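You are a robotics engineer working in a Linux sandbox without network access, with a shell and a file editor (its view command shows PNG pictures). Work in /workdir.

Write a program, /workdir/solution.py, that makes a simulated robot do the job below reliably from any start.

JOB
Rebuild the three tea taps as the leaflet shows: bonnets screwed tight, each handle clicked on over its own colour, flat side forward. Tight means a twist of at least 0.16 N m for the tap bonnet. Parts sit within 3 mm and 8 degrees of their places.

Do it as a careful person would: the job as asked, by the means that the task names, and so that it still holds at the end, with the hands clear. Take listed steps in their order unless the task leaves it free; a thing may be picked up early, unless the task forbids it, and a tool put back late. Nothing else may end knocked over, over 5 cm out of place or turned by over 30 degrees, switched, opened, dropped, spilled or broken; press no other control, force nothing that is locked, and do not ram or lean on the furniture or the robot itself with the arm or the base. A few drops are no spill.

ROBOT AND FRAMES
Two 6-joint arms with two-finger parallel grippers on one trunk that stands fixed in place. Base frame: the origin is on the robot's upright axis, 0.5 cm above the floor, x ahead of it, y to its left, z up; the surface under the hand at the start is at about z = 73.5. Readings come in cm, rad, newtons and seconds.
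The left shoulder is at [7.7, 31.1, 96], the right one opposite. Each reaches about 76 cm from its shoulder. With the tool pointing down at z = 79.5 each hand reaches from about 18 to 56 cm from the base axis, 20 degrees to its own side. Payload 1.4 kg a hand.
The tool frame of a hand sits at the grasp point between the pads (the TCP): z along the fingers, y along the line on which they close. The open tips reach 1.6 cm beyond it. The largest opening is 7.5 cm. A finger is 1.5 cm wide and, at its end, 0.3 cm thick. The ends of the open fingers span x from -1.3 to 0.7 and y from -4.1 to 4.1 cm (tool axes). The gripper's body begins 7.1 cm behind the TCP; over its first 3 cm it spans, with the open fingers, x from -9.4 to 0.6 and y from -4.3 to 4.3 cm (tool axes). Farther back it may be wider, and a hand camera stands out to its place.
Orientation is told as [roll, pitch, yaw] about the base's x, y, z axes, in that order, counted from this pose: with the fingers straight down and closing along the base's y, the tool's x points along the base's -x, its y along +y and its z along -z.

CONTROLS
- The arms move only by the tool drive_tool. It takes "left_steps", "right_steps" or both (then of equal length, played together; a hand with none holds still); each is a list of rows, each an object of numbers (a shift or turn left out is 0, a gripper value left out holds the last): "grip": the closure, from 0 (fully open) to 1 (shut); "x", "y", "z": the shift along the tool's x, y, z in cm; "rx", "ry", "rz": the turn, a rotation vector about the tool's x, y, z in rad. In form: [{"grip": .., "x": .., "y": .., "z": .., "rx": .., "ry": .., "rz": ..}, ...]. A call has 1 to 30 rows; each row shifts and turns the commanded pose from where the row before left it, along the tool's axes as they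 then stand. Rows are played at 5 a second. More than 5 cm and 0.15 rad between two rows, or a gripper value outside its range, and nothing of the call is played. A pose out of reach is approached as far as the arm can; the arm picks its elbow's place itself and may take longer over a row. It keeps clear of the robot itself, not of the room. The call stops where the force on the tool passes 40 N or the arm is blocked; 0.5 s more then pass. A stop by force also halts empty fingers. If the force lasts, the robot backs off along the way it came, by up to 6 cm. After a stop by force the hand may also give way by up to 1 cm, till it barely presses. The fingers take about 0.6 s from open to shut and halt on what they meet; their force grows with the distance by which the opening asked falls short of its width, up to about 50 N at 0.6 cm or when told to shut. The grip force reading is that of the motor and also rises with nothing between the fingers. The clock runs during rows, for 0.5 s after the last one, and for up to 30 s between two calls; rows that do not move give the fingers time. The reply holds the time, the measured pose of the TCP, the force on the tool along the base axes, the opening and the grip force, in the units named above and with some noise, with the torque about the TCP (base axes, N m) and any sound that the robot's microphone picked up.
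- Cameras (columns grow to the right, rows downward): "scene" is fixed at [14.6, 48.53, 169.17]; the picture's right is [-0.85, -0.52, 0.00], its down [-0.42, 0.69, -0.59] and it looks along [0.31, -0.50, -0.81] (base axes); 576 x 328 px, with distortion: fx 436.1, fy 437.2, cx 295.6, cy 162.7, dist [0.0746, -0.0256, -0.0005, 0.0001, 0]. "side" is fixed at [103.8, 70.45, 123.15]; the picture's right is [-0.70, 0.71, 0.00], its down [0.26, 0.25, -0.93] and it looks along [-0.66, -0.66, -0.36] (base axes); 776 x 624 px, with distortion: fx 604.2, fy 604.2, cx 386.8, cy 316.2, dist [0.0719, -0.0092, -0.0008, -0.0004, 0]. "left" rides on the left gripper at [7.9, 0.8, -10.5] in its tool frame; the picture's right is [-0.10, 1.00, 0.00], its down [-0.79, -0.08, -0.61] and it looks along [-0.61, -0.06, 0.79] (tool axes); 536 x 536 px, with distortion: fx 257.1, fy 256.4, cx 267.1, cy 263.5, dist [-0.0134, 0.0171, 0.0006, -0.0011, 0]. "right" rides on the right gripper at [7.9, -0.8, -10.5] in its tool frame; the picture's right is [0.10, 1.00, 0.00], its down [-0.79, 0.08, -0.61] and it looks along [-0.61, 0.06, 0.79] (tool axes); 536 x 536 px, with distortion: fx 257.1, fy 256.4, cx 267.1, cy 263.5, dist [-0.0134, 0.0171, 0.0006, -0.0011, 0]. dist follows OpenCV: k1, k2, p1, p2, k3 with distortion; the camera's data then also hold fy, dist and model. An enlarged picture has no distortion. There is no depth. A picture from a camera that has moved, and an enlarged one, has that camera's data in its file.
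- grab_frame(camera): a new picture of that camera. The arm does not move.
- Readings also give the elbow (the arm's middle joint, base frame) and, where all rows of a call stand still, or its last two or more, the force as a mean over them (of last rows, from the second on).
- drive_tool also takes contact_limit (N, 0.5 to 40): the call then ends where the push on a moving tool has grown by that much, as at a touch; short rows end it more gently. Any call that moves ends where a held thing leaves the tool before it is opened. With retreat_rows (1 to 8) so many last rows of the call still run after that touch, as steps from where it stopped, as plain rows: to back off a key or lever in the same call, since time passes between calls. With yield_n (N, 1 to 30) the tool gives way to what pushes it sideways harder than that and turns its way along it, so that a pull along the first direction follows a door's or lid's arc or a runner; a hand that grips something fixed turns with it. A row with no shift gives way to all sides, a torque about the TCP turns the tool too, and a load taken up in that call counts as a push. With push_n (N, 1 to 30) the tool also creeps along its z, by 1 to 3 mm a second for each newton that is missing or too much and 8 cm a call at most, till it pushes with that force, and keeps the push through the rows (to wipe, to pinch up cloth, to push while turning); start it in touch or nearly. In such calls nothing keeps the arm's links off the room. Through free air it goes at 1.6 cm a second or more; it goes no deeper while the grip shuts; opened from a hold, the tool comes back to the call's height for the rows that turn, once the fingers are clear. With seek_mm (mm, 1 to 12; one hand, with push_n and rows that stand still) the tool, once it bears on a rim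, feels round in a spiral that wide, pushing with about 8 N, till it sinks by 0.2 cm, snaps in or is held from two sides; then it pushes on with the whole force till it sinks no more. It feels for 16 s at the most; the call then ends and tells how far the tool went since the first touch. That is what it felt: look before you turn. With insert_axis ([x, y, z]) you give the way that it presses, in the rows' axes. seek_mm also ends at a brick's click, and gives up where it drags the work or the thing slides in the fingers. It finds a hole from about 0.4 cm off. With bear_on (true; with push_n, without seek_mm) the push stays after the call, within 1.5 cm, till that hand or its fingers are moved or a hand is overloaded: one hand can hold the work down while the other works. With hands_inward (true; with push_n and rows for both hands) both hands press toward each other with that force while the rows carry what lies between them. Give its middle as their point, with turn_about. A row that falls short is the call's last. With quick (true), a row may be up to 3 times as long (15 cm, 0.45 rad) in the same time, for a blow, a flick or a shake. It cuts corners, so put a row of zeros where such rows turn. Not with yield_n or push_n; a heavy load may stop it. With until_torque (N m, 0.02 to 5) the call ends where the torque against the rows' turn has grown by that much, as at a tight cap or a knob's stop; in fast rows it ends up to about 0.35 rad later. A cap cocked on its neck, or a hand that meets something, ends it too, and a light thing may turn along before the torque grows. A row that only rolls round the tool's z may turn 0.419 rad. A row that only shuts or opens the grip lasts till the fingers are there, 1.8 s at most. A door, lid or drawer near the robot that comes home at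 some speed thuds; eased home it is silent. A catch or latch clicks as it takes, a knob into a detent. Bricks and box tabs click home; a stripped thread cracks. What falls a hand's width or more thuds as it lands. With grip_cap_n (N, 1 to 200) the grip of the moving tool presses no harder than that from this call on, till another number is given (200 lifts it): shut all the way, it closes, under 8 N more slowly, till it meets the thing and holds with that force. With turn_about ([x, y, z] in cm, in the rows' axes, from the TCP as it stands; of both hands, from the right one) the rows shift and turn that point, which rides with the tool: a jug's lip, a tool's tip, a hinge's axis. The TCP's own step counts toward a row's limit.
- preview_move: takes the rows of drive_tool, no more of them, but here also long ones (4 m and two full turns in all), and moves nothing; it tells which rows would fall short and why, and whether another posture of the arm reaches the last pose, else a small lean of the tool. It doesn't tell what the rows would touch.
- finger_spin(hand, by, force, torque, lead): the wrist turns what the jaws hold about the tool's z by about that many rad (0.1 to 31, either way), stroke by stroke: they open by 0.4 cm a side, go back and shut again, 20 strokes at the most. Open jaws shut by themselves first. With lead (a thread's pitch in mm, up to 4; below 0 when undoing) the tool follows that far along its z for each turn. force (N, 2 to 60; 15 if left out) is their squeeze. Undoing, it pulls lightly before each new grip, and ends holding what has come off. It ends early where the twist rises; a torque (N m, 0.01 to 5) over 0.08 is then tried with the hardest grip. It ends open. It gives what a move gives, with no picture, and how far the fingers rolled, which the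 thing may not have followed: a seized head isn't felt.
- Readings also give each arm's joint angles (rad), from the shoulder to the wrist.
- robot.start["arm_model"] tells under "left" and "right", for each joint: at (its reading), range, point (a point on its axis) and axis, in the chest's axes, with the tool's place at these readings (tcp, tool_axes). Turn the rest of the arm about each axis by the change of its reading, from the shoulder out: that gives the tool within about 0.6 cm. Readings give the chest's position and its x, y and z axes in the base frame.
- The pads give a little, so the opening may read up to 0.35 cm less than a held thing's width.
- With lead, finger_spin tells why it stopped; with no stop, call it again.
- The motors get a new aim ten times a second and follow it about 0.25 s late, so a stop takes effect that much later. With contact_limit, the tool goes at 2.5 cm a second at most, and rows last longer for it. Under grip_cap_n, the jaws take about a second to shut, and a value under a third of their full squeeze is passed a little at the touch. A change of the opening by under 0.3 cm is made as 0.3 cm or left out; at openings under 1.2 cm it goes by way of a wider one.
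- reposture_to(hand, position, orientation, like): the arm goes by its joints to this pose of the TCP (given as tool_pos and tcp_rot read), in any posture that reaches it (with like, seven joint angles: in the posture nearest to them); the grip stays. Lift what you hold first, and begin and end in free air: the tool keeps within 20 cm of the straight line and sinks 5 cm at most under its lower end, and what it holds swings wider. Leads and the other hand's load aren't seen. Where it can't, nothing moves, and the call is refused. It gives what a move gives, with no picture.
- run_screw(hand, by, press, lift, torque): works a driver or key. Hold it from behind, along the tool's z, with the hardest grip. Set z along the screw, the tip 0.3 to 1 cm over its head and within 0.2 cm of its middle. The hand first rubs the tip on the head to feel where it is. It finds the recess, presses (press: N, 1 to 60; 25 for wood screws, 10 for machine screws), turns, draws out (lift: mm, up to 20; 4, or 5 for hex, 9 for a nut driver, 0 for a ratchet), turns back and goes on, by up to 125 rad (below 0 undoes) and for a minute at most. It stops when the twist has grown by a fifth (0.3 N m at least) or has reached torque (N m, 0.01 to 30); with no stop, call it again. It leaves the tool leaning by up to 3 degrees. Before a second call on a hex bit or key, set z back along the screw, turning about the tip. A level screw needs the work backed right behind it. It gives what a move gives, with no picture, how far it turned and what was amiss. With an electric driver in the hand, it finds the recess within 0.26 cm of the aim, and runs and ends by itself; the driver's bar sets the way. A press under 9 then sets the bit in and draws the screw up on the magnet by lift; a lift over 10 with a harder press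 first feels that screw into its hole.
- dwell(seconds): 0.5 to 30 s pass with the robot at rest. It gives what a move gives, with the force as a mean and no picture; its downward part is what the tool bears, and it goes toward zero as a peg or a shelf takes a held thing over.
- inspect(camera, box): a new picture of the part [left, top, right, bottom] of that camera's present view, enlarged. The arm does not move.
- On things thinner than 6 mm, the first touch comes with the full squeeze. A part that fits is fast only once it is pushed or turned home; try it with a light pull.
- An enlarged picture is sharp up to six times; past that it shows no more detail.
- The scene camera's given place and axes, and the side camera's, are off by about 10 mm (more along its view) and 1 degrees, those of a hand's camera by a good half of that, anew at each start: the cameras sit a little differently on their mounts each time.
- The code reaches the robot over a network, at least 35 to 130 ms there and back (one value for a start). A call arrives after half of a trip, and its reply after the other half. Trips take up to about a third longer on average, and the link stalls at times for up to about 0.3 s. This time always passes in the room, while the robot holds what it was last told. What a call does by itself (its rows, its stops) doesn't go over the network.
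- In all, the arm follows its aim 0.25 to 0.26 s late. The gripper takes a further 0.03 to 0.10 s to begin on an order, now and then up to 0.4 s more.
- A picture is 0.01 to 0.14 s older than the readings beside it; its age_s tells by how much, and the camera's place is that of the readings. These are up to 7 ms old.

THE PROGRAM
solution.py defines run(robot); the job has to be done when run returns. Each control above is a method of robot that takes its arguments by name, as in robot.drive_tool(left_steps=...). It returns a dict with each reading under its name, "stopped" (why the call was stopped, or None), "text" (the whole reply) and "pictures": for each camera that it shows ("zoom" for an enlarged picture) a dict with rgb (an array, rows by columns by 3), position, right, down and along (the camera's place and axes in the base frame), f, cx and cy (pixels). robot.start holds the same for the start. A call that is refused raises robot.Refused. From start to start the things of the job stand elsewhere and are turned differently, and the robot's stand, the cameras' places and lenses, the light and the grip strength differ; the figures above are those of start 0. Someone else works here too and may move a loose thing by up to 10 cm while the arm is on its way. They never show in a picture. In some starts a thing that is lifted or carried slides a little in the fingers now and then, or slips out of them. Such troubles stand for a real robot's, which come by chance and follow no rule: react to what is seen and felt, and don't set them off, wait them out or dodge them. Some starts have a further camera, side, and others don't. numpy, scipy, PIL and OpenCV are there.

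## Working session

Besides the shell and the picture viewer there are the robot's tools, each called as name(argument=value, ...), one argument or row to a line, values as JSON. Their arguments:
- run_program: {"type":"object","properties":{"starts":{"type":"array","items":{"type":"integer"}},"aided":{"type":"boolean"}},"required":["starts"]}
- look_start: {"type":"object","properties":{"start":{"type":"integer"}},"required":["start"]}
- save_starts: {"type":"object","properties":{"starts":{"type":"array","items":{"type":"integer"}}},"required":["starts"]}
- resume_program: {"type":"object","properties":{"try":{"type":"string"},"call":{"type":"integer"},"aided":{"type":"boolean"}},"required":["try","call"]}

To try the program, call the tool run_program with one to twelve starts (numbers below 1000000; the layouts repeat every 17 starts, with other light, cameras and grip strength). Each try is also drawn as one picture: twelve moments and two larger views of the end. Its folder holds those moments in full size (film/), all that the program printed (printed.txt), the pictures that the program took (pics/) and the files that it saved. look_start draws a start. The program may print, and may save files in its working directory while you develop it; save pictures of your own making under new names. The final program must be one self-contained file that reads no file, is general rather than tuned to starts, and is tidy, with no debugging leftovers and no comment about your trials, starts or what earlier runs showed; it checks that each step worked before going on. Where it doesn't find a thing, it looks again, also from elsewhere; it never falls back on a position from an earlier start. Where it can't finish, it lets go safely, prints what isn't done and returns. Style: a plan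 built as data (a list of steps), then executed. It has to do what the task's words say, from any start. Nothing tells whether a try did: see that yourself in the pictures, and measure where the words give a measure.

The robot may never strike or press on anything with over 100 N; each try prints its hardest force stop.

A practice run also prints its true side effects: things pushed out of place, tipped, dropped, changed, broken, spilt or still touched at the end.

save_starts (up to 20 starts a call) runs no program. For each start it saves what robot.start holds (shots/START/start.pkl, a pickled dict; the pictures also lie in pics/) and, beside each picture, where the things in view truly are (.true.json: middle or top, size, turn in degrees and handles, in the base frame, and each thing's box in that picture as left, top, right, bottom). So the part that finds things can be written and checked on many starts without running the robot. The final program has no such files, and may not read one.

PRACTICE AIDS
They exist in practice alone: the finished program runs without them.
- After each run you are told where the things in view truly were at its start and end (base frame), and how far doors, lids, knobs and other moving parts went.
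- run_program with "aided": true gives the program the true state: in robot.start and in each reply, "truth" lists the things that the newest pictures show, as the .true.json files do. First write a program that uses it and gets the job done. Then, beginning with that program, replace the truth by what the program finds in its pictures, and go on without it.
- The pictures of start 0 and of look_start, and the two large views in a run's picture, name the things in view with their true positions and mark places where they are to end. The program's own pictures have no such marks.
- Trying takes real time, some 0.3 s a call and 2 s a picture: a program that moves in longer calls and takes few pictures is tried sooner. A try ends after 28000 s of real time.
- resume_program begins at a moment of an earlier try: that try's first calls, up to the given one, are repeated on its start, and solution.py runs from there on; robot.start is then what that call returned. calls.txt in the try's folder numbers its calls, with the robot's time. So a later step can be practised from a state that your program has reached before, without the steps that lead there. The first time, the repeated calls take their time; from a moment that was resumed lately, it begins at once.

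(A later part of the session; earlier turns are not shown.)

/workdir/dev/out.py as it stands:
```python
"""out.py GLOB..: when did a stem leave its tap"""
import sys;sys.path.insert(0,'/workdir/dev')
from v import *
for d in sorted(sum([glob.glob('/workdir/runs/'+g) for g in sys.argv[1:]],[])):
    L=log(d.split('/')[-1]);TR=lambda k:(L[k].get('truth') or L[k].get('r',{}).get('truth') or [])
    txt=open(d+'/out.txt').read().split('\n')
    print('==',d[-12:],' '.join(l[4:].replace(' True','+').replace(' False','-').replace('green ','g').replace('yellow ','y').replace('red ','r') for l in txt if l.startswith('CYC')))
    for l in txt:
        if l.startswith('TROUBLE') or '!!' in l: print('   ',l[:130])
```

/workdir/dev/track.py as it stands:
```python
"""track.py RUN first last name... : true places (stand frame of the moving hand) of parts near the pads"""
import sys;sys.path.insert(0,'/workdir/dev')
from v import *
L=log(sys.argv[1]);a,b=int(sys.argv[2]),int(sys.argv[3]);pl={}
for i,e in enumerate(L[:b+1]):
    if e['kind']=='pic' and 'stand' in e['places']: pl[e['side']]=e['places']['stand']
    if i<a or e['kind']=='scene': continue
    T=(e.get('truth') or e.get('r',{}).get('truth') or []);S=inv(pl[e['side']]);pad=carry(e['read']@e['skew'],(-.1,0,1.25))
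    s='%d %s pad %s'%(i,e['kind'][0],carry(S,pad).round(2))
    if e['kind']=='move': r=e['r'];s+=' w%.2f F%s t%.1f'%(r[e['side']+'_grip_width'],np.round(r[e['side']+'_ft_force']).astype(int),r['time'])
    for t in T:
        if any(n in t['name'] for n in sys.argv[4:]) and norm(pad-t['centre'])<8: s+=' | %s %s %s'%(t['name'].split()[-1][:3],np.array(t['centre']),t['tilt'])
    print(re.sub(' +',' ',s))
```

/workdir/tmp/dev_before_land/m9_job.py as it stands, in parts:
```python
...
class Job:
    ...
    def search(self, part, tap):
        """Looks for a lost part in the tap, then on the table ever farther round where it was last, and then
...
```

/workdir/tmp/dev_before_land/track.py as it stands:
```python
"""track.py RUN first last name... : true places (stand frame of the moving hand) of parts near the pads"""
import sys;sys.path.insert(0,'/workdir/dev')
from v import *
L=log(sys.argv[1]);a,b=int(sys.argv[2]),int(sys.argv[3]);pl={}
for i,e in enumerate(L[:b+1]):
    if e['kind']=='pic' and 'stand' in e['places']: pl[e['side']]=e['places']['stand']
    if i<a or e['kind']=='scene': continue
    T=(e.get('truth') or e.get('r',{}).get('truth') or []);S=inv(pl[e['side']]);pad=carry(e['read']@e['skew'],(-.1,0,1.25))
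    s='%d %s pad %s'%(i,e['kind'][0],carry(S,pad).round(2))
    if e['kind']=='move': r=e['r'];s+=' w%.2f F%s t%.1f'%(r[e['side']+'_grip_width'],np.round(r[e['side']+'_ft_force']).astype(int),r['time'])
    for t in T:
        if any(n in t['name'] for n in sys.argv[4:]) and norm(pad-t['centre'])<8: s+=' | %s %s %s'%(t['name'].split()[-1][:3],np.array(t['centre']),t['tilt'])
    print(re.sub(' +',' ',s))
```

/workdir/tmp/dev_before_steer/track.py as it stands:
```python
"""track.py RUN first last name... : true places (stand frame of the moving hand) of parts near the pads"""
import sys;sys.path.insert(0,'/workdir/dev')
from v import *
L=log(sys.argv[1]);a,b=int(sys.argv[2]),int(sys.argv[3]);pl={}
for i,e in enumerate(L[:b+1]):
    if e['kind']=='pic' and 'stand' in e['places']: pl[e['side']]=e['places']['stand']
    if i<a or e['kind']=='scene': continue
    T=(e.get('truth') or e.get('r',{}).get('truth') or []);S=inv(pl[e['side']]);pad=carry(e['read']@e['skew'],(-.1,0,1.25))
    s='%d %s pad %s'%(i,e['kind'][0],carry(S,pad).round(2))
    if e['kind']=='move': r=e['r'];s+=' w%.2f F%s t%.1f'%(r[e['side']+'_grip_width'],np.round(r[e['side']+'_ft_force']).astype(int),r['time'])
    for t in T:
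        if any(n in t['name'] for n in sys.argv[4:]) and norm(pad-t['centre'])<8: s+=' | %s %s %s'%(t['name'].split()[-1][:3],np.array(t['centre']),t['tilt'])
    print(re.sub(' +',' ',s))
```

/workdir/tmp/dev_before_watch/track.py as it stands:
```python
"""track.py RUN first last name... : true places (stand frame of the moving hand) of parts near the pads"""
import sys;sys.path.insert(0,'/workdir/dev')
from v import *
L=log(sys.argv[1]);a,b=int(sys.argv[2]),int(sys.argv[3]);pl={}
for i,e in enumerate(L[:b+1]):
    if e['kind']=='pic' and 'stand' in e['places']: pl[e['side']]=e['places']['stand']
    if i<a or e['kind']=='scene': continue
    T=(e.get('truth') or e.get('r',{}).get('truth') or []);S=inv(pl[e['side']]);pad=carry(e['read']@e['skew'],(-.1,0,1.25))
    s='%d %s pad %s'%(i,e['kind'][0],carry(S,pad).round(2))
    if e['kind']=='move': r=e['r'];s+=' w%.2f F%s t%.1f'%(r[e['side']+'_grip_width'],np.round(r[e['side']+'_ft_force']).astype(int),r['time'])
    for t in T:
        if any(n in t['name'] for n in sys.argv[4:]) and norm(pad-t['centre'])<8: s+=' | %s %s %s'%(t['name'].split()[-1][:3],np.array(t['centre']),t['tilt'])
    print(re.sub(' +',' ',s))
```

```bash
cd /workdir; export OMP_NUM_THREADS=1; for s in 361:831:836 363:498:503 364:1097:1102 365:1261:1266 368:1566:1571 369:836:841; do IFS=: read a b c <<< "$s"; python3 dev/track.py 046_start$a $b $c stem spring | grep ' m '; echo; done;  python3 dev/track.py 046_start370 1268 1292 stem spring; python3 dev/track.py 046_start370 1830 1841 stem spring
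```

```text
832 m pad [ 0.06 -9.57 10.63] w2.86 F[1 0 0] t847.1 | spr [52.1 -5. 84.7] 0 | ste [52.1 -5. 85.1] 0
833 m pad [ 0.03 -9.58 10.54] w1.46 F[-1 0 0] t849.2 | spr [52.1 -5. 84.7] 0 | ste [52. -5. 85.] 0
834 m pad [ 0.03 -9.58 10.54] w1.46 F[0 0 1] t850.3 | spr [52.1 -5. 84.7] 0 | ste [52. -5. 85.] 0
835 m pad [-0.07 -9.64 13.45] w1.46 F[-2 -1 -1] t852.4 | spr [52. -5.1 87.6] 0 | ste [52. -5. 85.1] 0
836 m pad [-0.08 -9.65 13.41] w1.46 F[0 1 0] t853.4 | spr [52. -5.1 87.6] 0 | ste [52. -5. 85.1] 0

499 m pad [-0. -9.42 11.01] w2.99 F[-2 -1 0] t560.8 | spr [49.1 -9.6 83.3] 0 | ste [49.1 -9.6 83.7] 0
500 m pad [ 0. -9.42 11. ] w1.45 F[-1 0 0] t562.5 | spr [49.1 -9.5 83.3] 0 | ste [49.1 -9.6 83.7] 0
501 m pad [ 0. -9.42 11. ] w1.45 F[0 0 1] t563.6 | spr [49.1 -9.5 83.3] 0 | ste [49.1 -9.6 83.7] 0
502 m pad [-0.2 -9.51 13.74] w1.45 F[ 0 0 -1] t565.6 | spr [48.9 -9.6 86. ] 0 | ste [49. -9.6 83.7] 1
503 m pad [-0.27 -9.54 13.63] w1.45 F[1 1 1] t566.6 | spr [48.8 -9.6 86. ] 1 | ste [49. -9.6 83.7] 2

1098 m pad [-0.07 -0.05 10.85] w2.85 F[ 1 -1 0] t1095.8 | ste [52.5 1.6 85.6] 0 | spr [52.4 1.6 85.3] 0
1099 m pad [-0.07 -0.04 10.84] w1.47 F[0 0 0] t1097.7 | ste [52.5 1.6 85.6] 0 | spr [52.4 1.6 85.3] 1
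1100 m pad [-0.07 -0.04 10.84] w1.47 F[0 0 0] t1098.8 | ste [52.5 1.6 85.6] 0 | spr [52.4 1.6 85.3] 1
1101 m pad [-0.2 0.05 13.44] w1.47 F[ 0 1 -1] t1100.8 | ste [52.4 1.6 85.6] 1 | spr [52.3 1.7 87.8] 1
1102 m pad [-0.2 0.05 13.41] w1.47 F[ 1 -1 0] t1101.8 | ste [52.4 1.6 85.6] 1 | spr [52.3 1.7 87.8] 1

1261 m pad [-0.18 -0.17 10.58] w2.94 F[1 0 0] t1198.3 | ste [48.9 -1.2 85.5] 0 | spr [48.9 -1.2 85.1] 0
1262 m pad [-0.25 -0.14 10.58] w1.50 F[1 1 1] t1200.0 | ste [48.9 -1.2 85.4] 0 | spr [48.9 -1.2 85.1] 0
1263 m pad [-0.25 -0.14 10.58] w1.47 F[1 1 0] t1201.1 | ste [48.9 -1.2 85.4] 0 | spr [48.9 -1.2 85.1] 0
1264 m pad [-0.25 -0.14 10.58] w1.47 F[0 1 1] t1202.1 | ste [48.9 -1.2 85.4] 0 | spr [48.9 -1.2 85.1] 0
1265 m pad [-0.39 -0.17 13.36] w1.47 F[-1 0 0] t1204.1 | ste [48.8 -1.2 85.5] 0 | spr [48.7 -1.2 87.9] 1
1266 m pad [-0.43 -0.19 13.31] w1.47 F[ 0 -1 -1] t1205.0 | ste [48.8 -1.2 85.5] 0 | spr [48.7 -1.3 87.9] 1

1567 m pad [-0.14 9.58 10.91] w2.93 F[-4 2 -1] t1543.8 | ste [51. 3.3 85.1] 0 | spr [50.9 3.4 84.7] 0
1568 m pad [-0.07 9.55 10.99] w1.46 F[-1 1 0] t1545.6 | ste [51. 3.3 85. ] 0 | spr [50.9 3.4 84.7] 1
1569 m pad [-0.07 9.55 10.99] w1.46 F[-1 0 0] t1546.7 | ste [51. 3.3 85. ] 0 | spr [50.9 3.4 84.7] 1
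1570 m pad [-0.14 9.58 13.82] w1.46 F[ 0 1 -1] t1548.7 | ste [51. 3.3 85.1] 1 | spr [50.9 3.4 87.5] 1
1571 m pad [-0.13 9.58 13.8 ] w1.46 F[1 0 0] t1549.8 | ste [51. 3.3 85.1] 1 | spr [50.9 3.4 87.5] 1

837 m pad [ 0.04 -9.46 10.97] w2.86 F[0 0 0] t762.9 | ste [ 50.7 -12.2 84.5] 0 | spr [ 50.6 -12.3 84.1] 0
838 m pad [ 0.04 -9.47 11. ] w1.43 F[2 1 1] t764.7 | ste [ 50.7 -12.2 84.5] 0 | spr [ 50.6 -12.3 84.1] 0
839 m pad [ 0.04 -9.47 10.98] w1.43 F[0 0 1] t765.7 | ste [ 50.7 -12.2 84.5] 0 | spr [ 50.6 -12.3 84.1] 0
840 m pad [-0.12 -9.53 13.59] w1.43 F[-2 0 -2] t767.7 | ste [ 50.6 -12.3 84.5] 1 | spr [ 50.5 -12.3 86.7] 0
841 m pad [-0.12 -9.54 13.54] w1.43 F[0 0 0] t768.6 | ste [ 50.6 -12.3 84.5] 1 | spr [ 50.5 -12.3 86.7] 0

1268 m pad [-0.1 -0.11 11.57] w1.46 F[3 1 0] t1181.6 | ste [52. -4.6 84.2] 0 | spr [51.9 -4.5 84.8] 0
1269 p pad [-0.1 -0.11 11.57] | ste [52. -4.6 84.2] 0 | spr [51.9 -4.5 84.8] 0
1270 m pad [-0.01 -0.08 11.5 ] w1.46 F[2 0 0] t1182.9 | ste [52. -4.6 84.2] 0 | spr [52. -4.5 84.7] 0
1271 m pad [-0.11 -0.12 11.24] w1.46 F[2 1 1] t1183.8 | ste [52. -4.6 84.2] 0 | spr [51.9 -4.6 84.5] 0
1272 m pad [-0.14 -0.13 11.03] w1.46 F[2 0 1] t1184.6 | ste [52. -4.6 84.2] 0 | spr [51.9 -4.6 84.3] 0
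1273 m pad [-0.09 -0.07 10.98] w1.46 F[0 0 0] t1185.4 | ste [52. -4.6 84.2] 0 | spr [51.9 -4.5 84.3] 1
1274 m pad [-0.03 -0.04 11.01] w1.46 F[1 0 0] t1186.1 | ste [52. -4.6 84.2] 0 | spr [52. -4.4 84.3] 1
1275 m pad [ 0.03 0.02 11. ] w1.46 F[-2 -1 0] t1186.9 | ste [52. -4.5 84.2] 0 | spr [52.1 -4.4 84.3] 1
1276 m pad [ 0.04 0.02 11.02] w1.46 F[2 0 0] t1187.7 | ste [52. -4.5 84.2] 0 | spr [52.1 -4.4 84.3] 1
1277 m pad [-0.07 -0.02 10.77] w1.46 F[-1 -1 -1] t1188.5 | ste [52. -4.5 84.2] 0 | spr [52. -4.4 84.1] 1
1278 m pad [-0.08 -0. 10.75] w1.46 F[1 0 0] t1189.3 | ste [52. -4.5 84.2] 0 | spr [51.9 -4.4 84. ] 1
1279 m pad [-0.18 -0.04 10.54] w1.46 F[0 0 1] t1190.2 | ste [52. -4.5 84.2] 0 | spr [51.9 -4.5 83.8] 1
1280 p pad [-0.15 -0.02 10.45] | ste [52. -4.5 84.2] 0 | spr [51.9 -4.5 83.8] 1
1281 p pad [-0.15 -0.02 10.45] | ste [52. -4.5 84.2] 0 | spr [51.9 -4.5 83.8] 1
1282 p pad [-0.15 -0.02 10.45] | ste [52. -4.5 84.2] 0 | spr [51.9 -4.5 83.8] 1
1283 m pad [-0.11 -0.05 10.47] w1.84 F[-1 0 3] t1197.4 | ste [52. -4.5 84.2] 0 | spr [51.9 -4.5 83.9] 0
1284 m pad [-0.11 -0.05 10.47] w1.84 F[-1 0 5] t1198.5 | ste [52. -4.5 84.2] 0 | spr [51.9 -4.5 83.9] 0
1285 m pad [-0.18 -0.08 10.45] w1.53 F[-2 -1 0] t1199.9 | ste [52. -4.5 84.2] 0 | spr [51.9 -4.6 83.8] 1
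1286 m pad [-0.22 -0.1 13.74] w1.53 F[0 0 0] t1201.7 | ste [52. -4.5 84.2] 0 | spr [51.9 -4.6 83.9] 0
1287 p pad [-0.21 -0.11 13.78] | ste [52. -4.5 84.2] 0 | spr [51.9 -4.6 83.9] 0
1288 p pad [-0.19 -0.15 13.73] | ste [52. -4.5 84.2] 0 | spr [51.9 -4.6 83.9] 0
1289 p pad [-0.19 -0.15 13.73] | ste [52. -4.5 84.2] 0 | spr [51.9 -4.6 83.9] 0
1290 m pad [-0.18 -0.15 13.66] w1.53 F[-1 -2 0] t1206.7 | ste [52. -4.5 84.2] 0 | spr [51.9 -4.6 83.9] 0
1291 m pad [ 0.09 0.11 15.46] w2.92 F[2 2 0] t1208.1 | ste [52. -4.5 84.2] 0 | spr [51.9 -4.6 83.9] 0
1292 p pad [ 0.09 0.11 15.46] | ste [52. -4.5 84.2] 0 | spr [51.9 -4.6 83.9] 0
1830 m pad [-0.01 9.37 11.37] w1.43 F[0 0 0] t1664.2 | ste [52.1 5. 84.3] 1 | spr [52.1 4.9 84.2] 2
1831 m pad [-0.08 9.38 11.18] w1.43 F[-1 1 1] t1665.0 | ste [52. 5. 84.3] 2 | spr [52. 4.9 84. ] 2
1832 m pad [-0.08 9.38 11.19] w1.43 F[0 0 2] t1665.8 | ste [52. 5. 84.3] 2 | spr [52. 4.9 84. ] 2
1833 m pad [-0.08 9.38 11.18] w1.43 F[-1 1 1] t1666.5 | ste [52. 5. 84.3] 2 | spr [52. 4.9 84. ] 2
1834 m pad [-0.08 9.38 11.17] w1.43 F[0 0 1] t1667.3 | ste [52. 5. 84.3] 2 | spr [52. 4.9 84. ] 2
1835 m pad [-0.08 9.38 11.17] w1.43 F[-1 0 1] t1668.0 | ste [52. 5. 84.3] 2 | spr [52. 4.9 84. ] 2
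1836 m pad [-0.04 9.36 11.18] w1.43 F[ 1 1 -1] t1668.8 | ste [52.1 5. 84.3] 2 | spr [52.1 4.9 84. ] 2
1837 p pad [-0.05 9.38 11.11] | ste [52.1 5. 84.3] 2 | spr [52.1 4.9 84. ] 2
1838 p pad [-0.05 9.38 11.11] | ste [52.1 5. 84.3] 2 | spr [52.1 4.9 84. ] 2
1839 p pad [-0.05 9.38 11.11] | ste [52.1 5. 84.3] 2 | spr [52.1 4.9 84. ] 2
1840 m pad [-0.02 9.27 11.12] w2.92 F[2 0 0] t1671.0
1841 m pad [-0.05 9.28 14.33] w2.92 F[-1 0 -1] t1672.8
```

```bash
cd /workdir
grep -E "ease|SWAY|STEP .*spring|examine .*spring (left|right)" runs/046_start370/out.txt | cut -c1-170 | tail -42; python3 - <<'E'
import glob,re,collections,numpy as np
C=collections.Counter();S=[]
for f in glob.glob('/workdir/runs/046*/out.txt'):
    n=0
    for l in open(f):
        if l.startswith('STEP'): n=0
        if ' ease ' in l: n+=1
        if l.startswith('CYC'): C[n]+=1
        m=re.match(r'\s+SWAY \d+ \[(.*?)\] ([\d.]+) TRUE .*tilt (\d+)',l)
        if m:
            v=np.array(m[1].split(),float);u=float(m[2]);S.append((*v,u,int(m[3])))
print(sorted(C.items()))
S=np.array(S)
for t in range(5):
    G=S[S[:,4]==t] if t<4 else S[S[:,4]>=t]
    if len(G): print(t,len(G),'raw',np.percentile(np.hypot(G[:,0],G[:,1]),[5,25,50,75,95]).round(2),'used',np.percentile(np.hypot(G[:,0]*(1-G[:,3]),G[:,1]),[5,25,50,75,95]).round(2))
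print(S[S[:,4]>=2].round(2))
E
```

```text
STEP 99 call 1560 fit spring red attempt 0
   examine 1577 spring left 0.60 282 moved [-0.01  0.01 -0.06] [-0.14 -0.82  0.14] alt 0 TRUE [52.1, 4.9, 90.5] tilt 1 yaw -113.0 d [-0. -0.  0.]
   examine 1584 spring left 0.56 282 moved [-0.01  0.01  0.01] [ 0.04 -0.08  0.18] alt 0 TRUE [52.3, 5.0, 88.8] tilt 1 yaw -114.0 d [-0.1 -0.   0. ]
   examine 1601 spring left 0.49 195 moved [ 0.06 -0.05 -0.04] [ 0.16 -0.04  0.03] alt 0 TRUE [52.2, 5.0, 85.0] tilt 0 yaw -114.0 d [-0.  -0.2 -0.1]
      ease -0.08 [-0.07  0.02 -0.09] 0.30 0.40
   examine 1610 spring left 0.44 234 moved [ 0.    0.   -0.01] [0.42 0.65 0.01] alt 0 TRUE [52.0, 5.1, 83.9] tilt 0 yaw -114.0 d [ 0.  -0.2 -0.1]
      SWAY 1611 [-0.02  0.02 -0.02] 0.04 TRUE [52.1, 5.0, 84.2] tilt 0 yaw -93.0 d [-0.1 -0.1 -0. ]
STEP 99 call 1618 fit spring red attempt 0
   examine 1636 spring left 0.57 274 moved [-0.05  0.02 -0.01] [-0.29  0.17  0.1 ] alt 0 TRUE [52.0, 5.1, 90.3] tilt 1 yaw -110.0 d [ 0.  -0.1  0. ]
   examine 1641 spring left 0.51 274 moved [ 0.01 -0.01 -0.01] [-0.17  0.1   0.07] alt 0 TRUE [52.1, 5.0, 88.5] tilt 1 yaw -110.0 d [ 0.1 -0.1  0. ]
   examine 1651 spring left 0.50 265 moved [ 0.02 -0.   -0.01] [ 0.25 -0.23  0.03] alt 0 TRUE [52.3, 4.9, 87.6] tilt 2 yaw -109.0 d [ 0. -0.  0.]
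   examine 1655 spring left 0.57 274 moved [-0.02  0.01  0.01] [0.13 0.45 0.12] alt 0 TRUE [52.4, 4.9, 90.6] tilt 2 yaw -109.0 d [ 0.  -0.1  0. ]
   examine 1660 spring left 0.56 274 moved [-0.03  0.01  0.02] [-0.33 -0.04  0.11] alt 0 TRUE [52.2, 5.0, 88.7] tilt 1 yaw -109.0 d [ 0.  -0.1 -0. ]
   examine 1667 spring left 0.48 270 moved [ 0.03 -0.01 -0.02] [ 0.46 -0.12  0.1 ] alt 0 TRUE [52.2, 5.0, 87.6] tilt 0 yaw -109.0 d [ 0.  -0.1 -0. ]
   examine 1671 spring left 0.56 274 moved [-0. -0. -0.] [-0.    0.49  0.18] alt 0 TRUE [52.3, 5.0, 90.6] tilt 1 yaw -109.0 d [-0.  -0.1 -0. ]
   examine 1679 spring left 0.54 275 moved [-0.02  0.01  0.02] [-0.17 -0.    0.14] alt 0 TRUE [52.1, 5.0, 88.5] tilt 1 yaw -110.0 d [-0. -0.  0.]
   examine 1685 spring left 0.49 270 moved [ 0.03 -0.01 -0.02] [ 0.26 -0.31  0.16] alt 0 TRUE [52.1, 5.0, 87.6] tilt 1 yaw -110.0 d [ 0.1 -0.1 -0. ]
   examine 1689 spring left 0.59 275 moved [-0.02  0.01  0.01] [0.01 0.54 0.18] alt 0 TRUE [52.0, 5.1, 90.3] tilt 1 yaw -110.0 d [ 0.  -0.1 -0.1]
   examine 1696 spring left 0.57 274 moved [-0.02  0.01  0.02] [-0.22 -0.07  0.08] alt 0 TRUE [52.4, 4.8, 88.7] tilt 1 yaw -110.0 d [-0. -0.  0.]
   examine 1702 spring left 0.54 275 moved [ 0. -0. -0.] [0.02 0.01 0.06] alt 0 TRUE [52.8, 4.6, 87.8] tilt 2 yaw -110.0 d [ 0.  -0.1 -0. ]
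   examine 1706 spring left 0.59 274 moved [ 0.01 -0.   -0.01] [ 0.26 -0.06  0.09] alt 0 TRUE [52.8, 4.6, 90.6] tilt 2 yaw -110.0 d [ 0.  -0.1  0. ]
   examine 1714 spring left 0.55 274 moved [-0.01  0.    0.01] [-0.24  0.01  0.13] alt 0 TRUE [52.3, 5.0, 88.7] tilt 1 yaw -110.0 d [-0.  -0.1  0. ]
   examine 1724 spring left 0.50 270 moved [ 0.02 -0.01 -0.01] [ 0.2  -0.41  0.16] alt 0 TRUE [52.3, 5.1, 87.6] tilt 1 yaw -110.0 d [ 0. -0.  0.]
   examine 1728 spring left 0.61 274 moved [-0.01 -0.   -0.  ] [0.14 0.36 0.17] alt 0 TRUE [52.6, 5.0, 91.2] tilt 2 yaw -110.0 d [-0.  -0.1 -0. ]
   examine 1735 spring left 0.53 276 moved [ 0.02 -0.01 -0.01] [-0.11 -0.06  0.12] alt 0 TRUE [52.1, 4.9, 88.4] tilt 1 yaw -111.0 d [ 0.1 -0.1  0.2]
   examine 1742 spring left 0.49 258 moved [ 0.02 -0.01 -0.01] [ 0.11 -0.21  0.1 ] alt 0 TRUE [52.1, 4.9, 87.6] tilt 1 yaw -111.0 d [ 0.1 -0.1  0. ]
   examine 1746 spring left 0.57 277 moved [-0.03  0.02  0.02] [0.13 0.45 0.09] alt 0 TRUE [52.2, 4.9, 90.7] tilt 1 yaw -111.0 d [-0.  -0.1  0. ]
   examine 1752 spring left 0.52 274 moved [ 0.02 -0.01 -0.01] [-0.24 -0.23  0.09] alt 0 TRUE [51.8, 5.0, 88.5] tilt 1 yaw -111.0 d [ 0.1 -0.   0. ]
   examine 1770 spring left 0.43 240 moved [-0.01  0.01  0.01] [0.37 0.48 0.  ] alt 0 TRUE [51.9, 5.3, 85.0] tilt 1 yaw -111.0 d [ 0.  -0.1  0. ]
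      ease -0.08 [ 0.04 -0.02 -0.03] 0.23 2.80
   examine 1779 spring left 0.48 191 moved [ 0.01 -0.01  0.  ] [-0.03 -0.28  0.02] alt 0 TRUE [52.1, 5.1, 84.0] tilt 1 yaw -111.0 d [-0.  -0.1 -0.1]
      SWAY 1780 [-0.11  0.18  0.01] 0.00 TRUE [52.1, 5.1, 84.3] tilt 3 yaw -91.0 d [ 0.  -0.  -0.1]
      ease 0.02 [ 0.09 -0.04  0.01] 0.21 4.10
   examine 1791 spring left 0.50 147 moved [ 0.01 -0.01 -0.01] [-0.13  0.11  0.04] alt 0 TRUE [52.1, 5.0, 84.0] tilt 1 yaw -111.0 d [ 0.  -0.1 -0.1]
      ease -0.08 [-0.    0.01  0.02] 0.09 2.20
   examine 1804 spring left 0.49 191 moved [ 0.01 -0.   -0.  ] [ 0.11 -0.15  0.01] alt 0 TRUE [52.0, 5.1, 84.0] tilt 1 yaw -111.0 d [ 0.  -0.2 -0.1]
      SWAY 1805 [-0.15  0.2  -0.01] 0.00 TRUE [52.0, 5.1, 84.2] tilt 4 yaw -92.0 d [ 0.1 -0.1 -0. ]
      ease -0.08 [ 0.12 -0.05  0.04] 0.52 2.50
   examine 1819 spring left 0.51 133 moved [-0.03  0.03  0.01] [ 0.73  0.49 -0.03] alt 0 TRUE [52.1, 4.9, 84.0] tilt 2 yaw -111.0 d [-0.  -0.1 -0.1]
      ease -0.08 [ 0.03 -0.02 -0.  ] 0.42 -0.60
   examine 1837 spring left 0.49 154 moved [-0.01 -0.01  0.02] [-0.43 -0.66 -0.01] alt 0 TRUE [52.1, 4.9, 84.0] tilt 2 yaw -111.0 d [-0.1 -0.1 -0. ]
      SWAY 1838 [-0.03  0.01  0.05] 0.00 TRUE [52.1, 5.0, 84.3] tilt 2 yaw -91.0 d [-0.1 -0.1 -0.1]
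[(0, 14), (1, 32), (2, 32), (3, 13), (4, 6), (5, 4), (12, 1)]
0 82 raw [0.01 0.03 0.04 0.06 0.13] used [0.01 0.02 0.04 0.05 0.07]
1 10 raw [0.01 0.03 0.06 0.07 0.08] used [0.01 0.03 0.06 0.07 0.07]
2 2 raw [0.04 0.06 0.09 0.11 0.14] used [0.04 0.06 0.09 0.11 0.13]
3 1 raw [0.21 0.21 0.21 0.21 0.21] used [0.21 0.21 0.21 0.21 0.21]
4 1 raw [0.25 0.25 0.25 0.25 0.25] used [0.25 0.25 0.25 0.25 0.25]
[[ 0.1   0.1   0.02  0.04  2.  ]
 [-0.11  0.18  0.01  0.    3.  ]
 [-0.15  0.2  -0.01  0.    4.  ]
 [-0.03  0.01  0.05  0.    2.  ]]
```

```bash
cd /workdir; export OMP_NUM_THREADS=1; python3 dev/track.py 046_start370 1640 1760 stem spring | grep ' m ' | awk '{z=$6; gsub("]","",z); print}' | grep -E " 1[345]\.[0-9]+ ?\]" | cut -c1-120 | head -80
```

```text
1642 m pad [ 0.02 9.51 15.38] w1.43 F[ 3 -2 1] t1523.7 | ste [52.1 5.2 84.2] 5 | spr [52.1 5. 88.2] 1
1643 m pad [ 0.06 9.49 15.29] w1.43 F[ 3 -2 1] t1524.4 | ste [52.1 5.2 84.2] 5 | spr [52.1 5. 88.1] 1
1644 m pad [ 0.02 9.52 15.03] w1.43 F[ 2 -2 1] t1525.2 | ste [52.1 5.2 84.2] 5 | spr [52.1 5. 87.9] 1
1645 m pad [ 0.08 9.46 14.95] w1.43 F[-1 1 0] t1526.0 | ste [52.1 5.2 84.2] 5 | spr [52.2 5. 87.8] 1
1646 m pad [ 0.2 9.41 14.81] w1.43 F[4 0 1] t1526.7 | ste [52.1 5.2 84.2] 5 | spr [52.3 4.9 87.6] 1
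1647 m pad [ 0.18 9.41 14.77] w1.43 F[ 0 -1 3] t1527.6 | ste [52.1 5.2 84.2] 5 | spr [52.3 4.9 87.6] 2
1648 m pad [ 0.19 9.43 14.76] w1.43 F[-2 0 1] t1528.4 | ste [52.1 5.2 84.2] 5 | spr [52.3 4.9 87.6] 2
1649 m pad [ 0.19 9.41 14.78] w1.43 F[ 2 -1 3] t1529.2 | ste [52.1 5.2 84.2] 5 | spr [52.3 4.9 87.6] 2
1650 m pad [ 0.18 9.41 14.75] w1.43 F[1 0 4] t1529.9 | ste [52.1 5.2 84.2] 5 | spr [52.3 4.9 87.6] 2
1658 m pad [ 0.15 9.41 15.84] w1.43 F[1 0 1] t1535.9 | ste [52.1 5.2 84.2] 5 | spr [52.2 5. 88.7] 1
1661 m pad [ 0.1 9.46 15.52] w1.43 F[-1 -1 0] t1537.6 | ste [52.1 5.2 84.2] 5 | spr [52.2 5. 88.4] 1
1662 m pad [ 0.1 9.46 15.41] w1.43 F[1 0 0] t1538.4 | ste [52.1 5.2 84.2] 5 | spr [52.2 5. 88.2] 1
1663 m pad [-0.03 9.53 14.9 ] w1.43 F[1 0 0] t1539.2 | ste [52.1 5.2 84.2] 5 | spr [52.1 5.1 87.7] 1
1664 m pad [ 0.06 9.49 14.79] w1.43 F[ 0 -1 2] t1539.9 | ste [52.1 5.2 84.2] 5 | spr [52.1 5. 87.6] 1
1665 m pad [ 0.06 9.48 14.78] w1.43 F[ 0 -1 4] t1540.7 | ste [52.1 5.2 84.2] 5 | spr [52.2 5. 87.6] 1
1666 m pad [ 0.09 9.47 14.77] w1.43 F[2 0 6] t1541.5 | ste [52.1 5.2 84.2] 5 | spr [52.2 5. 87.6] 0
1672 m pad [-0.08 9.55 15.87] w1.43 F[ 0 -1 1] t1545.7 | ste [52.1 5.2 84.2] 5 | spr [52. 5.1 88.6] 0
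1673 m pad [-0.08 9.55 15.87] w1.43 F[ 3 -2 1] t1546.6 | ste [52.1 5.2 84.2] 5 | spr [51.9 5.1 88.6] 0
1674 m pad [-0.08 9.55 15.87] w1.43 F[ 3 -1 1] t1547.4 | ste [52.1 5.2 84.2] 5 | spr [51.9 5.1 88.6] 0
1677 m pad [ 0.02 9.49 15.68] w1.43 F[0 0 0] t1549.6 | ste [52.1 5.2 84.2] 5 | spr [52.1 5. 88.5] 1
1680 m pad [-0.01 9.48 15.59] w1.43 F[1 0 0] t1551.2 | ste [52.1 5.2 84.2] 5 | spr [52.1 5. 88.4] 1
1681 m pad [-0.16 9.56 15.11] w1.43 F[ 0 -1 0] t1552.0 | ste [52.1 5.2 84.2] 5 | spr [51.9 5.1 87.9] 1
1682 m pad [-0.03 9.49 15.05] w1.43 F[ 1 -1 1] t1552.8 | ste [52.1 5.2 84.2] 5 | spr [52. 5. 87.9] 1
1683 m pad [ 0.01 9.47 14.8 ] w1.43 F[1 0 3] t1553.5 | ste [52.1 5.2 84.2] 5 | spr [52.1 5. 87.6] 1
1684 m pad [ 0.01 9.47 14.81] w1.43 F[ 2 -1 5] t1554.3 | ste [52.1 5.2 84.2] 5 | spr [52.1 5. 87.6] 1
1694 m pad [ 0.31 9.27 15.91] w1.43 F[0 0 1] t1561.7 | ste [52.1 5.2 84.2] 5 | spr [52.4 4.8 88.7] 1
1697 m pad [ 0.01 9.46 15.17] w1.43 F[-3 2 0] t1563.3 | ste [52.1 5.2 84.2] 5 | spr [52.1 5. 88. ] 0
1698 m pad [-0. 9.46 14.98] w1.43 F[-1 0 0] t1564.1 | ste [52.1 5.2 84.2] 5 | spr [52.1 5. 87.8] 0
1699 m pad [ 0.03 9.45 14.79] w1.43 F[-2 1 0] t1564.8 | ste [52.2 5.2 84.3] 4 | spr [52.1 5. 87.6] 0
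1700 m pad [ 0.15 9.38 14.84] w1.43 F[-3 2 0] t1565.6 | ste [52.2 5.1 84.3] 4 | spr [52.2 4.9 87.7] 0
1707 m pad [ 0. 9.52 15.91] w1.43 F[ 3 -1 0] t1570.7 | ste [52.1 5.2 84.2] 5 | spr [52. 5. 88.7] 0
1708 m pad [ 0.01 9.54 15.9 ] w1.43 F[ 0 -1 0] t1571.5 | ste [52.1 5.2 84.2] 5 | spr [52. 5. 88.7] 0
1709 m pad [-0.02 9.57 15.92] w1.43 F[ 2 -1 0] t1572.3 | ste [52.1 5.2 84.2] 5 | spr [52. 5.1 88.7] 0
1712 m pad [ 0.23 9.44 15.85] w1.43 F[ 2 -2 0] t1574.6 | ste [52.1 5.2 84.2] 5 | spr [52.3 5. 88.7] 1
1715 m pad [ 0.03 9.52 15.3 ] w1.43 F[ 3 -2 0] t1576.3 | ste [52.1 5.2 84.2] 5 | spr [52.1 5. 88.1] 1
1716 m pad [ 0.16 9.59 15.18] w1.43 F[ 2 -1 0] t1577.1 | ste [52.1 5.2 84.2] 5 | spr [52.2 5.1 88. ] 1
1717 m pad [ 0.09 9.63 14.82] w1.43 F[ 3 -1 1] t1577.8 | ste [52.1 5.2 84.2] 5 | spr [52.2 5.2 87.6] 1
1718 m pad [ 0.13 9.6 14.81] w1.43 F[2 0 1] t1578.6 | ste [52.1 5.2 84.2] 5 | spr [52.2 5.2 87.7] 1
1719 m pad [ 0.21 9.58 14.77] w1.43 F[ 2 -1 1] t1579.4 | ste [52.1 5.2 84.3] 4 | spr [52.3 5.1 87.6] 1
1720 m pad [ 0.21 9.57 14.78] w1.43 F[ 2 -1 3] t1580.1 | ste [52.1 5.2 84.2] 5 | spr [52.3 5.1 87.6] 1
1721 m pad [ 0.22 9.6 14.76] w1.43 F[ 2 -1 3] t1580.9 | ste [52.1 5.2 84.2] 5 | spr [52.3 5.1 87.6] 1
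1722 m pad [ 0.21 9.61 14.73] w1.43 F[-1 1 3] t1581.8 | ste [52.1 5.2 84.2] 5 | spr [52.3 5.1 87.6] 1
1723 m pad [ 0.22 9.61 14.74] w1.43 F[2 0 3] t1582.5 | ste [52.2 5.2 84.2] 5 | spr [52.3 5.1 87.6] 1
1733 m pad [ 0.05 9.37 15.77] w1.43 F[ 2 -1 0] t1590.2 | ste [52.2 5.2 84.2] 5 | spr [52.1 4.9 88.6] 1
1736 m pad [-0. 9.42 15.35] w1.43 F[ 2 -2 0] t1591.9 | ste [52.2 5.2 84.2] 5 | spr [52.1 5. 88.2] 0
1737 m pad [-0.05 9.44 15.06] w1.43 F[ 3 -2 1] t1592.7 | ste [52.2 5.2 84.2] 5 | spr [52. 5. 87.9] 0
1738 m pad [-0. 9.42 14.99] w1.43 F[ 3 -1 0] t1593.4 | ste [52.2 5.2 84.2] 5 | spr [52.1 4.9 87.8] 1
1739 m pad [ 0.05 9.38 14.79] w1.43 F[ 2 -2 2] t1594.2 | ste [52.2 5.2 84.3] 4 | spr [52.1 4.9 87.6] 1
1740 m pad [ 0.02 9.39 14.78] w1.43 F[ 3 -1 3] t1594.9 | ste [52.2 5.2 84.2] 5 | spr [52.1 4.9 87.6] 1
1741 m pad [ 0.01 9.39 14.75] w1.43 F[3 0 4] t1595.7 | ste [52.2 5.2 84.2] 5 | spr [52.1 4.9 87.6] 1
1750 m pad [-0.23 9.53 15.67] w1.43 F[-1 1 0] t1602.4 | ste [52.2 5.2 84.2] 5 | spr [51.8 5. 88.5] 1
1753 m pad [-0.14 9.61 15.71] w1.43 F[0 1 0] t1604.1 | ste [52.2 5.2 84.2] 5 | spr [52. 5.2 88.6] 1
1754 m pad [-0.1 9.6 15.4] w1.43 F[0 0 0] t1604.8 | ste [52.2 5.2 84.2] 5 | spr [52. 5.2 88.2] 1
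1755 m pad [-0.23 9.67 14.91] w1.43 F[ 0 -1 0] t1605.6 | ste [52.2 5.2 84.2] 5 | spr [51.9 5.3 87.7] 1
1756 m pad [-0.18 9.64 14.8 ] w1.43 F[ 1 -1 0] t1606.4 | ste [52.2 5.2 84.2] 5 | spr [51.9 5.2 87.7] 1
1757 m pad [-0.16 9.66 14.53] w1.43 F[1 0 1] t1607.1 | ste [52.1 5.2 84.3] 4 | spr [51.9 5.3 87.4] 1
1758 m pad [-0.16 9.66 14.39] w1.43 F[1 0 0] t1607.9 | ste [52.1 5.2 84.3] 5 | spr [51.9 5.3 87.2] 1
1759 m pad [-0.2 9.68 14.13] w1.43 F[0 0 0] t1608.7 | ste [52.1 5.2 84.3] 5 | spr [51.9 5.3 86.9] 1
```

```bash
cd /workdir; python3 - <<'E'
import glob,re,collections,numpy as np
C=collections.Counter();D=collections.Counter();N=collections.Counter()
for f in sorted(glob.glob('/workdir/runs/04[012]*/out.txt')):
    L=open(f).read().split('\n');step=''
    for k,l in enumerate(L):
        if l.startswith('STEP'): step=' '.join(l.split()[4:6]);n=0
        m=re.search(r'examine \d+ stem stand .*tilt (\d+)',l)
        if m and 'NOW' in L[k+1]:
            C[step,int(m[1]),int(L[k+1].split()[-2])]+=1
        if 'LOWERED' in l: n+=1;N[step,n]+=1
print(sorted(C.items()));print(sorted(N.items()))
E
grep -A1 "examine .* stem stand" runs/046_start370/out.txt | grep -A1 "tilt [3-9]" | cut -c1-150 | tail -20
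```

```text
[(('fit bonnet', 0, 0), 35), (('fit bonnet', 0, 1), 1), (('fit bonnet', 0, 8), 1), (('fit bonnet', 0, 9), 2), (('fit spring', 0, 0), 175), (('fit spring', 0, 1), 3), (('fit spring', 0, 2), 1), (('fit stem', 0, 0), 106), (('fit stem', 0, 1), 2)]
[(('fit bonnet', 1), 106), (('fit handle', 1), 104), (('fit plug', 1), 108), (('fit spring', 1), 109), (('fit spring', 2), 16), (('fit stem', 1), 108), (('fit stem', 2), 1), (('seat plug', 1), 108), (('seat plug', 2), 1)]
   examine 1654 stem stand 0.77 102 moved [-0.01  0.01  0.02] [-0.03 -0.07  0.01] alt 0 TRUE [52.1, 5.2, 84.2] tilt 5 yaw -91.0 d [ 0.  -0.   0.1]
   NOW [-0.01  0.09  9.09] 4 0
--
   examine 1670 stem stand 0.77 102 moved [0.   0.   0.02] [-0.   -0.02  0.  ] alt 0 TRUE [52.1, 5.2, 84.2] tilt 5 yaw -91.0 d [-0.  -0.   0.1]
   NOW [-0.01  0.09  9.11] 4 0
--
   examine 1688 stem stand 0.77 100 moved [-0.01 -0.   -0.05] [-0.01  0.08 -0.01] alt 0 TRUE [52.1, 5.2, 84.2] tilt 5 yaw -91.0 d [-0. -0. -0.]
   NOW [-0.03  0.09  9.05] 4 0
--
   examine 1705 stem stand 0.75 102 moved [ 0.01 -0.    0.04] [-0.05 -0.05  0.  ] alt 0 TRUE [52.1, 5.2, 84.2] tilt 5 yaw -91.0 d [-0.  -0.1  0.1]
   NOW [-0.02  0.09  9.09] 4 0
--
   examine 1727 stem stand 0.81 101 moved [0.01 0.   0.03] [-0.05 -0.04  0.  ] alt 0 TRUE [52.2, 5.2, 84.2] tilt 5 yaw -92.0 d [-0.1 -0.   0.1]
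   NOW [-0.    0.09  9.12] 4 0
--
   examine 1745 stem stand 0.77 101 moved [ 0.02 -0.01 -0.  ] [ 0.03  0.11 -0.01] alt 0 TRUE [52.2, 5.2, 84.2] tilt 5 yaw -92.0 d [-0.1 -0.   0.1]
   NOW [0.02 0.08 9.12] 4 0
--
   examine 1844 stem stand 0.28 101 moved [-1.31  0.77 -0.  ] [-25.   -24.88   0.58] alt 40 TRUE [55.2, 1.3, 74.8] tilt 98 yaw -35.0 d [-4.4  4.6  9.6
TROUBLE 1844 a part did not stay in the red tap
```

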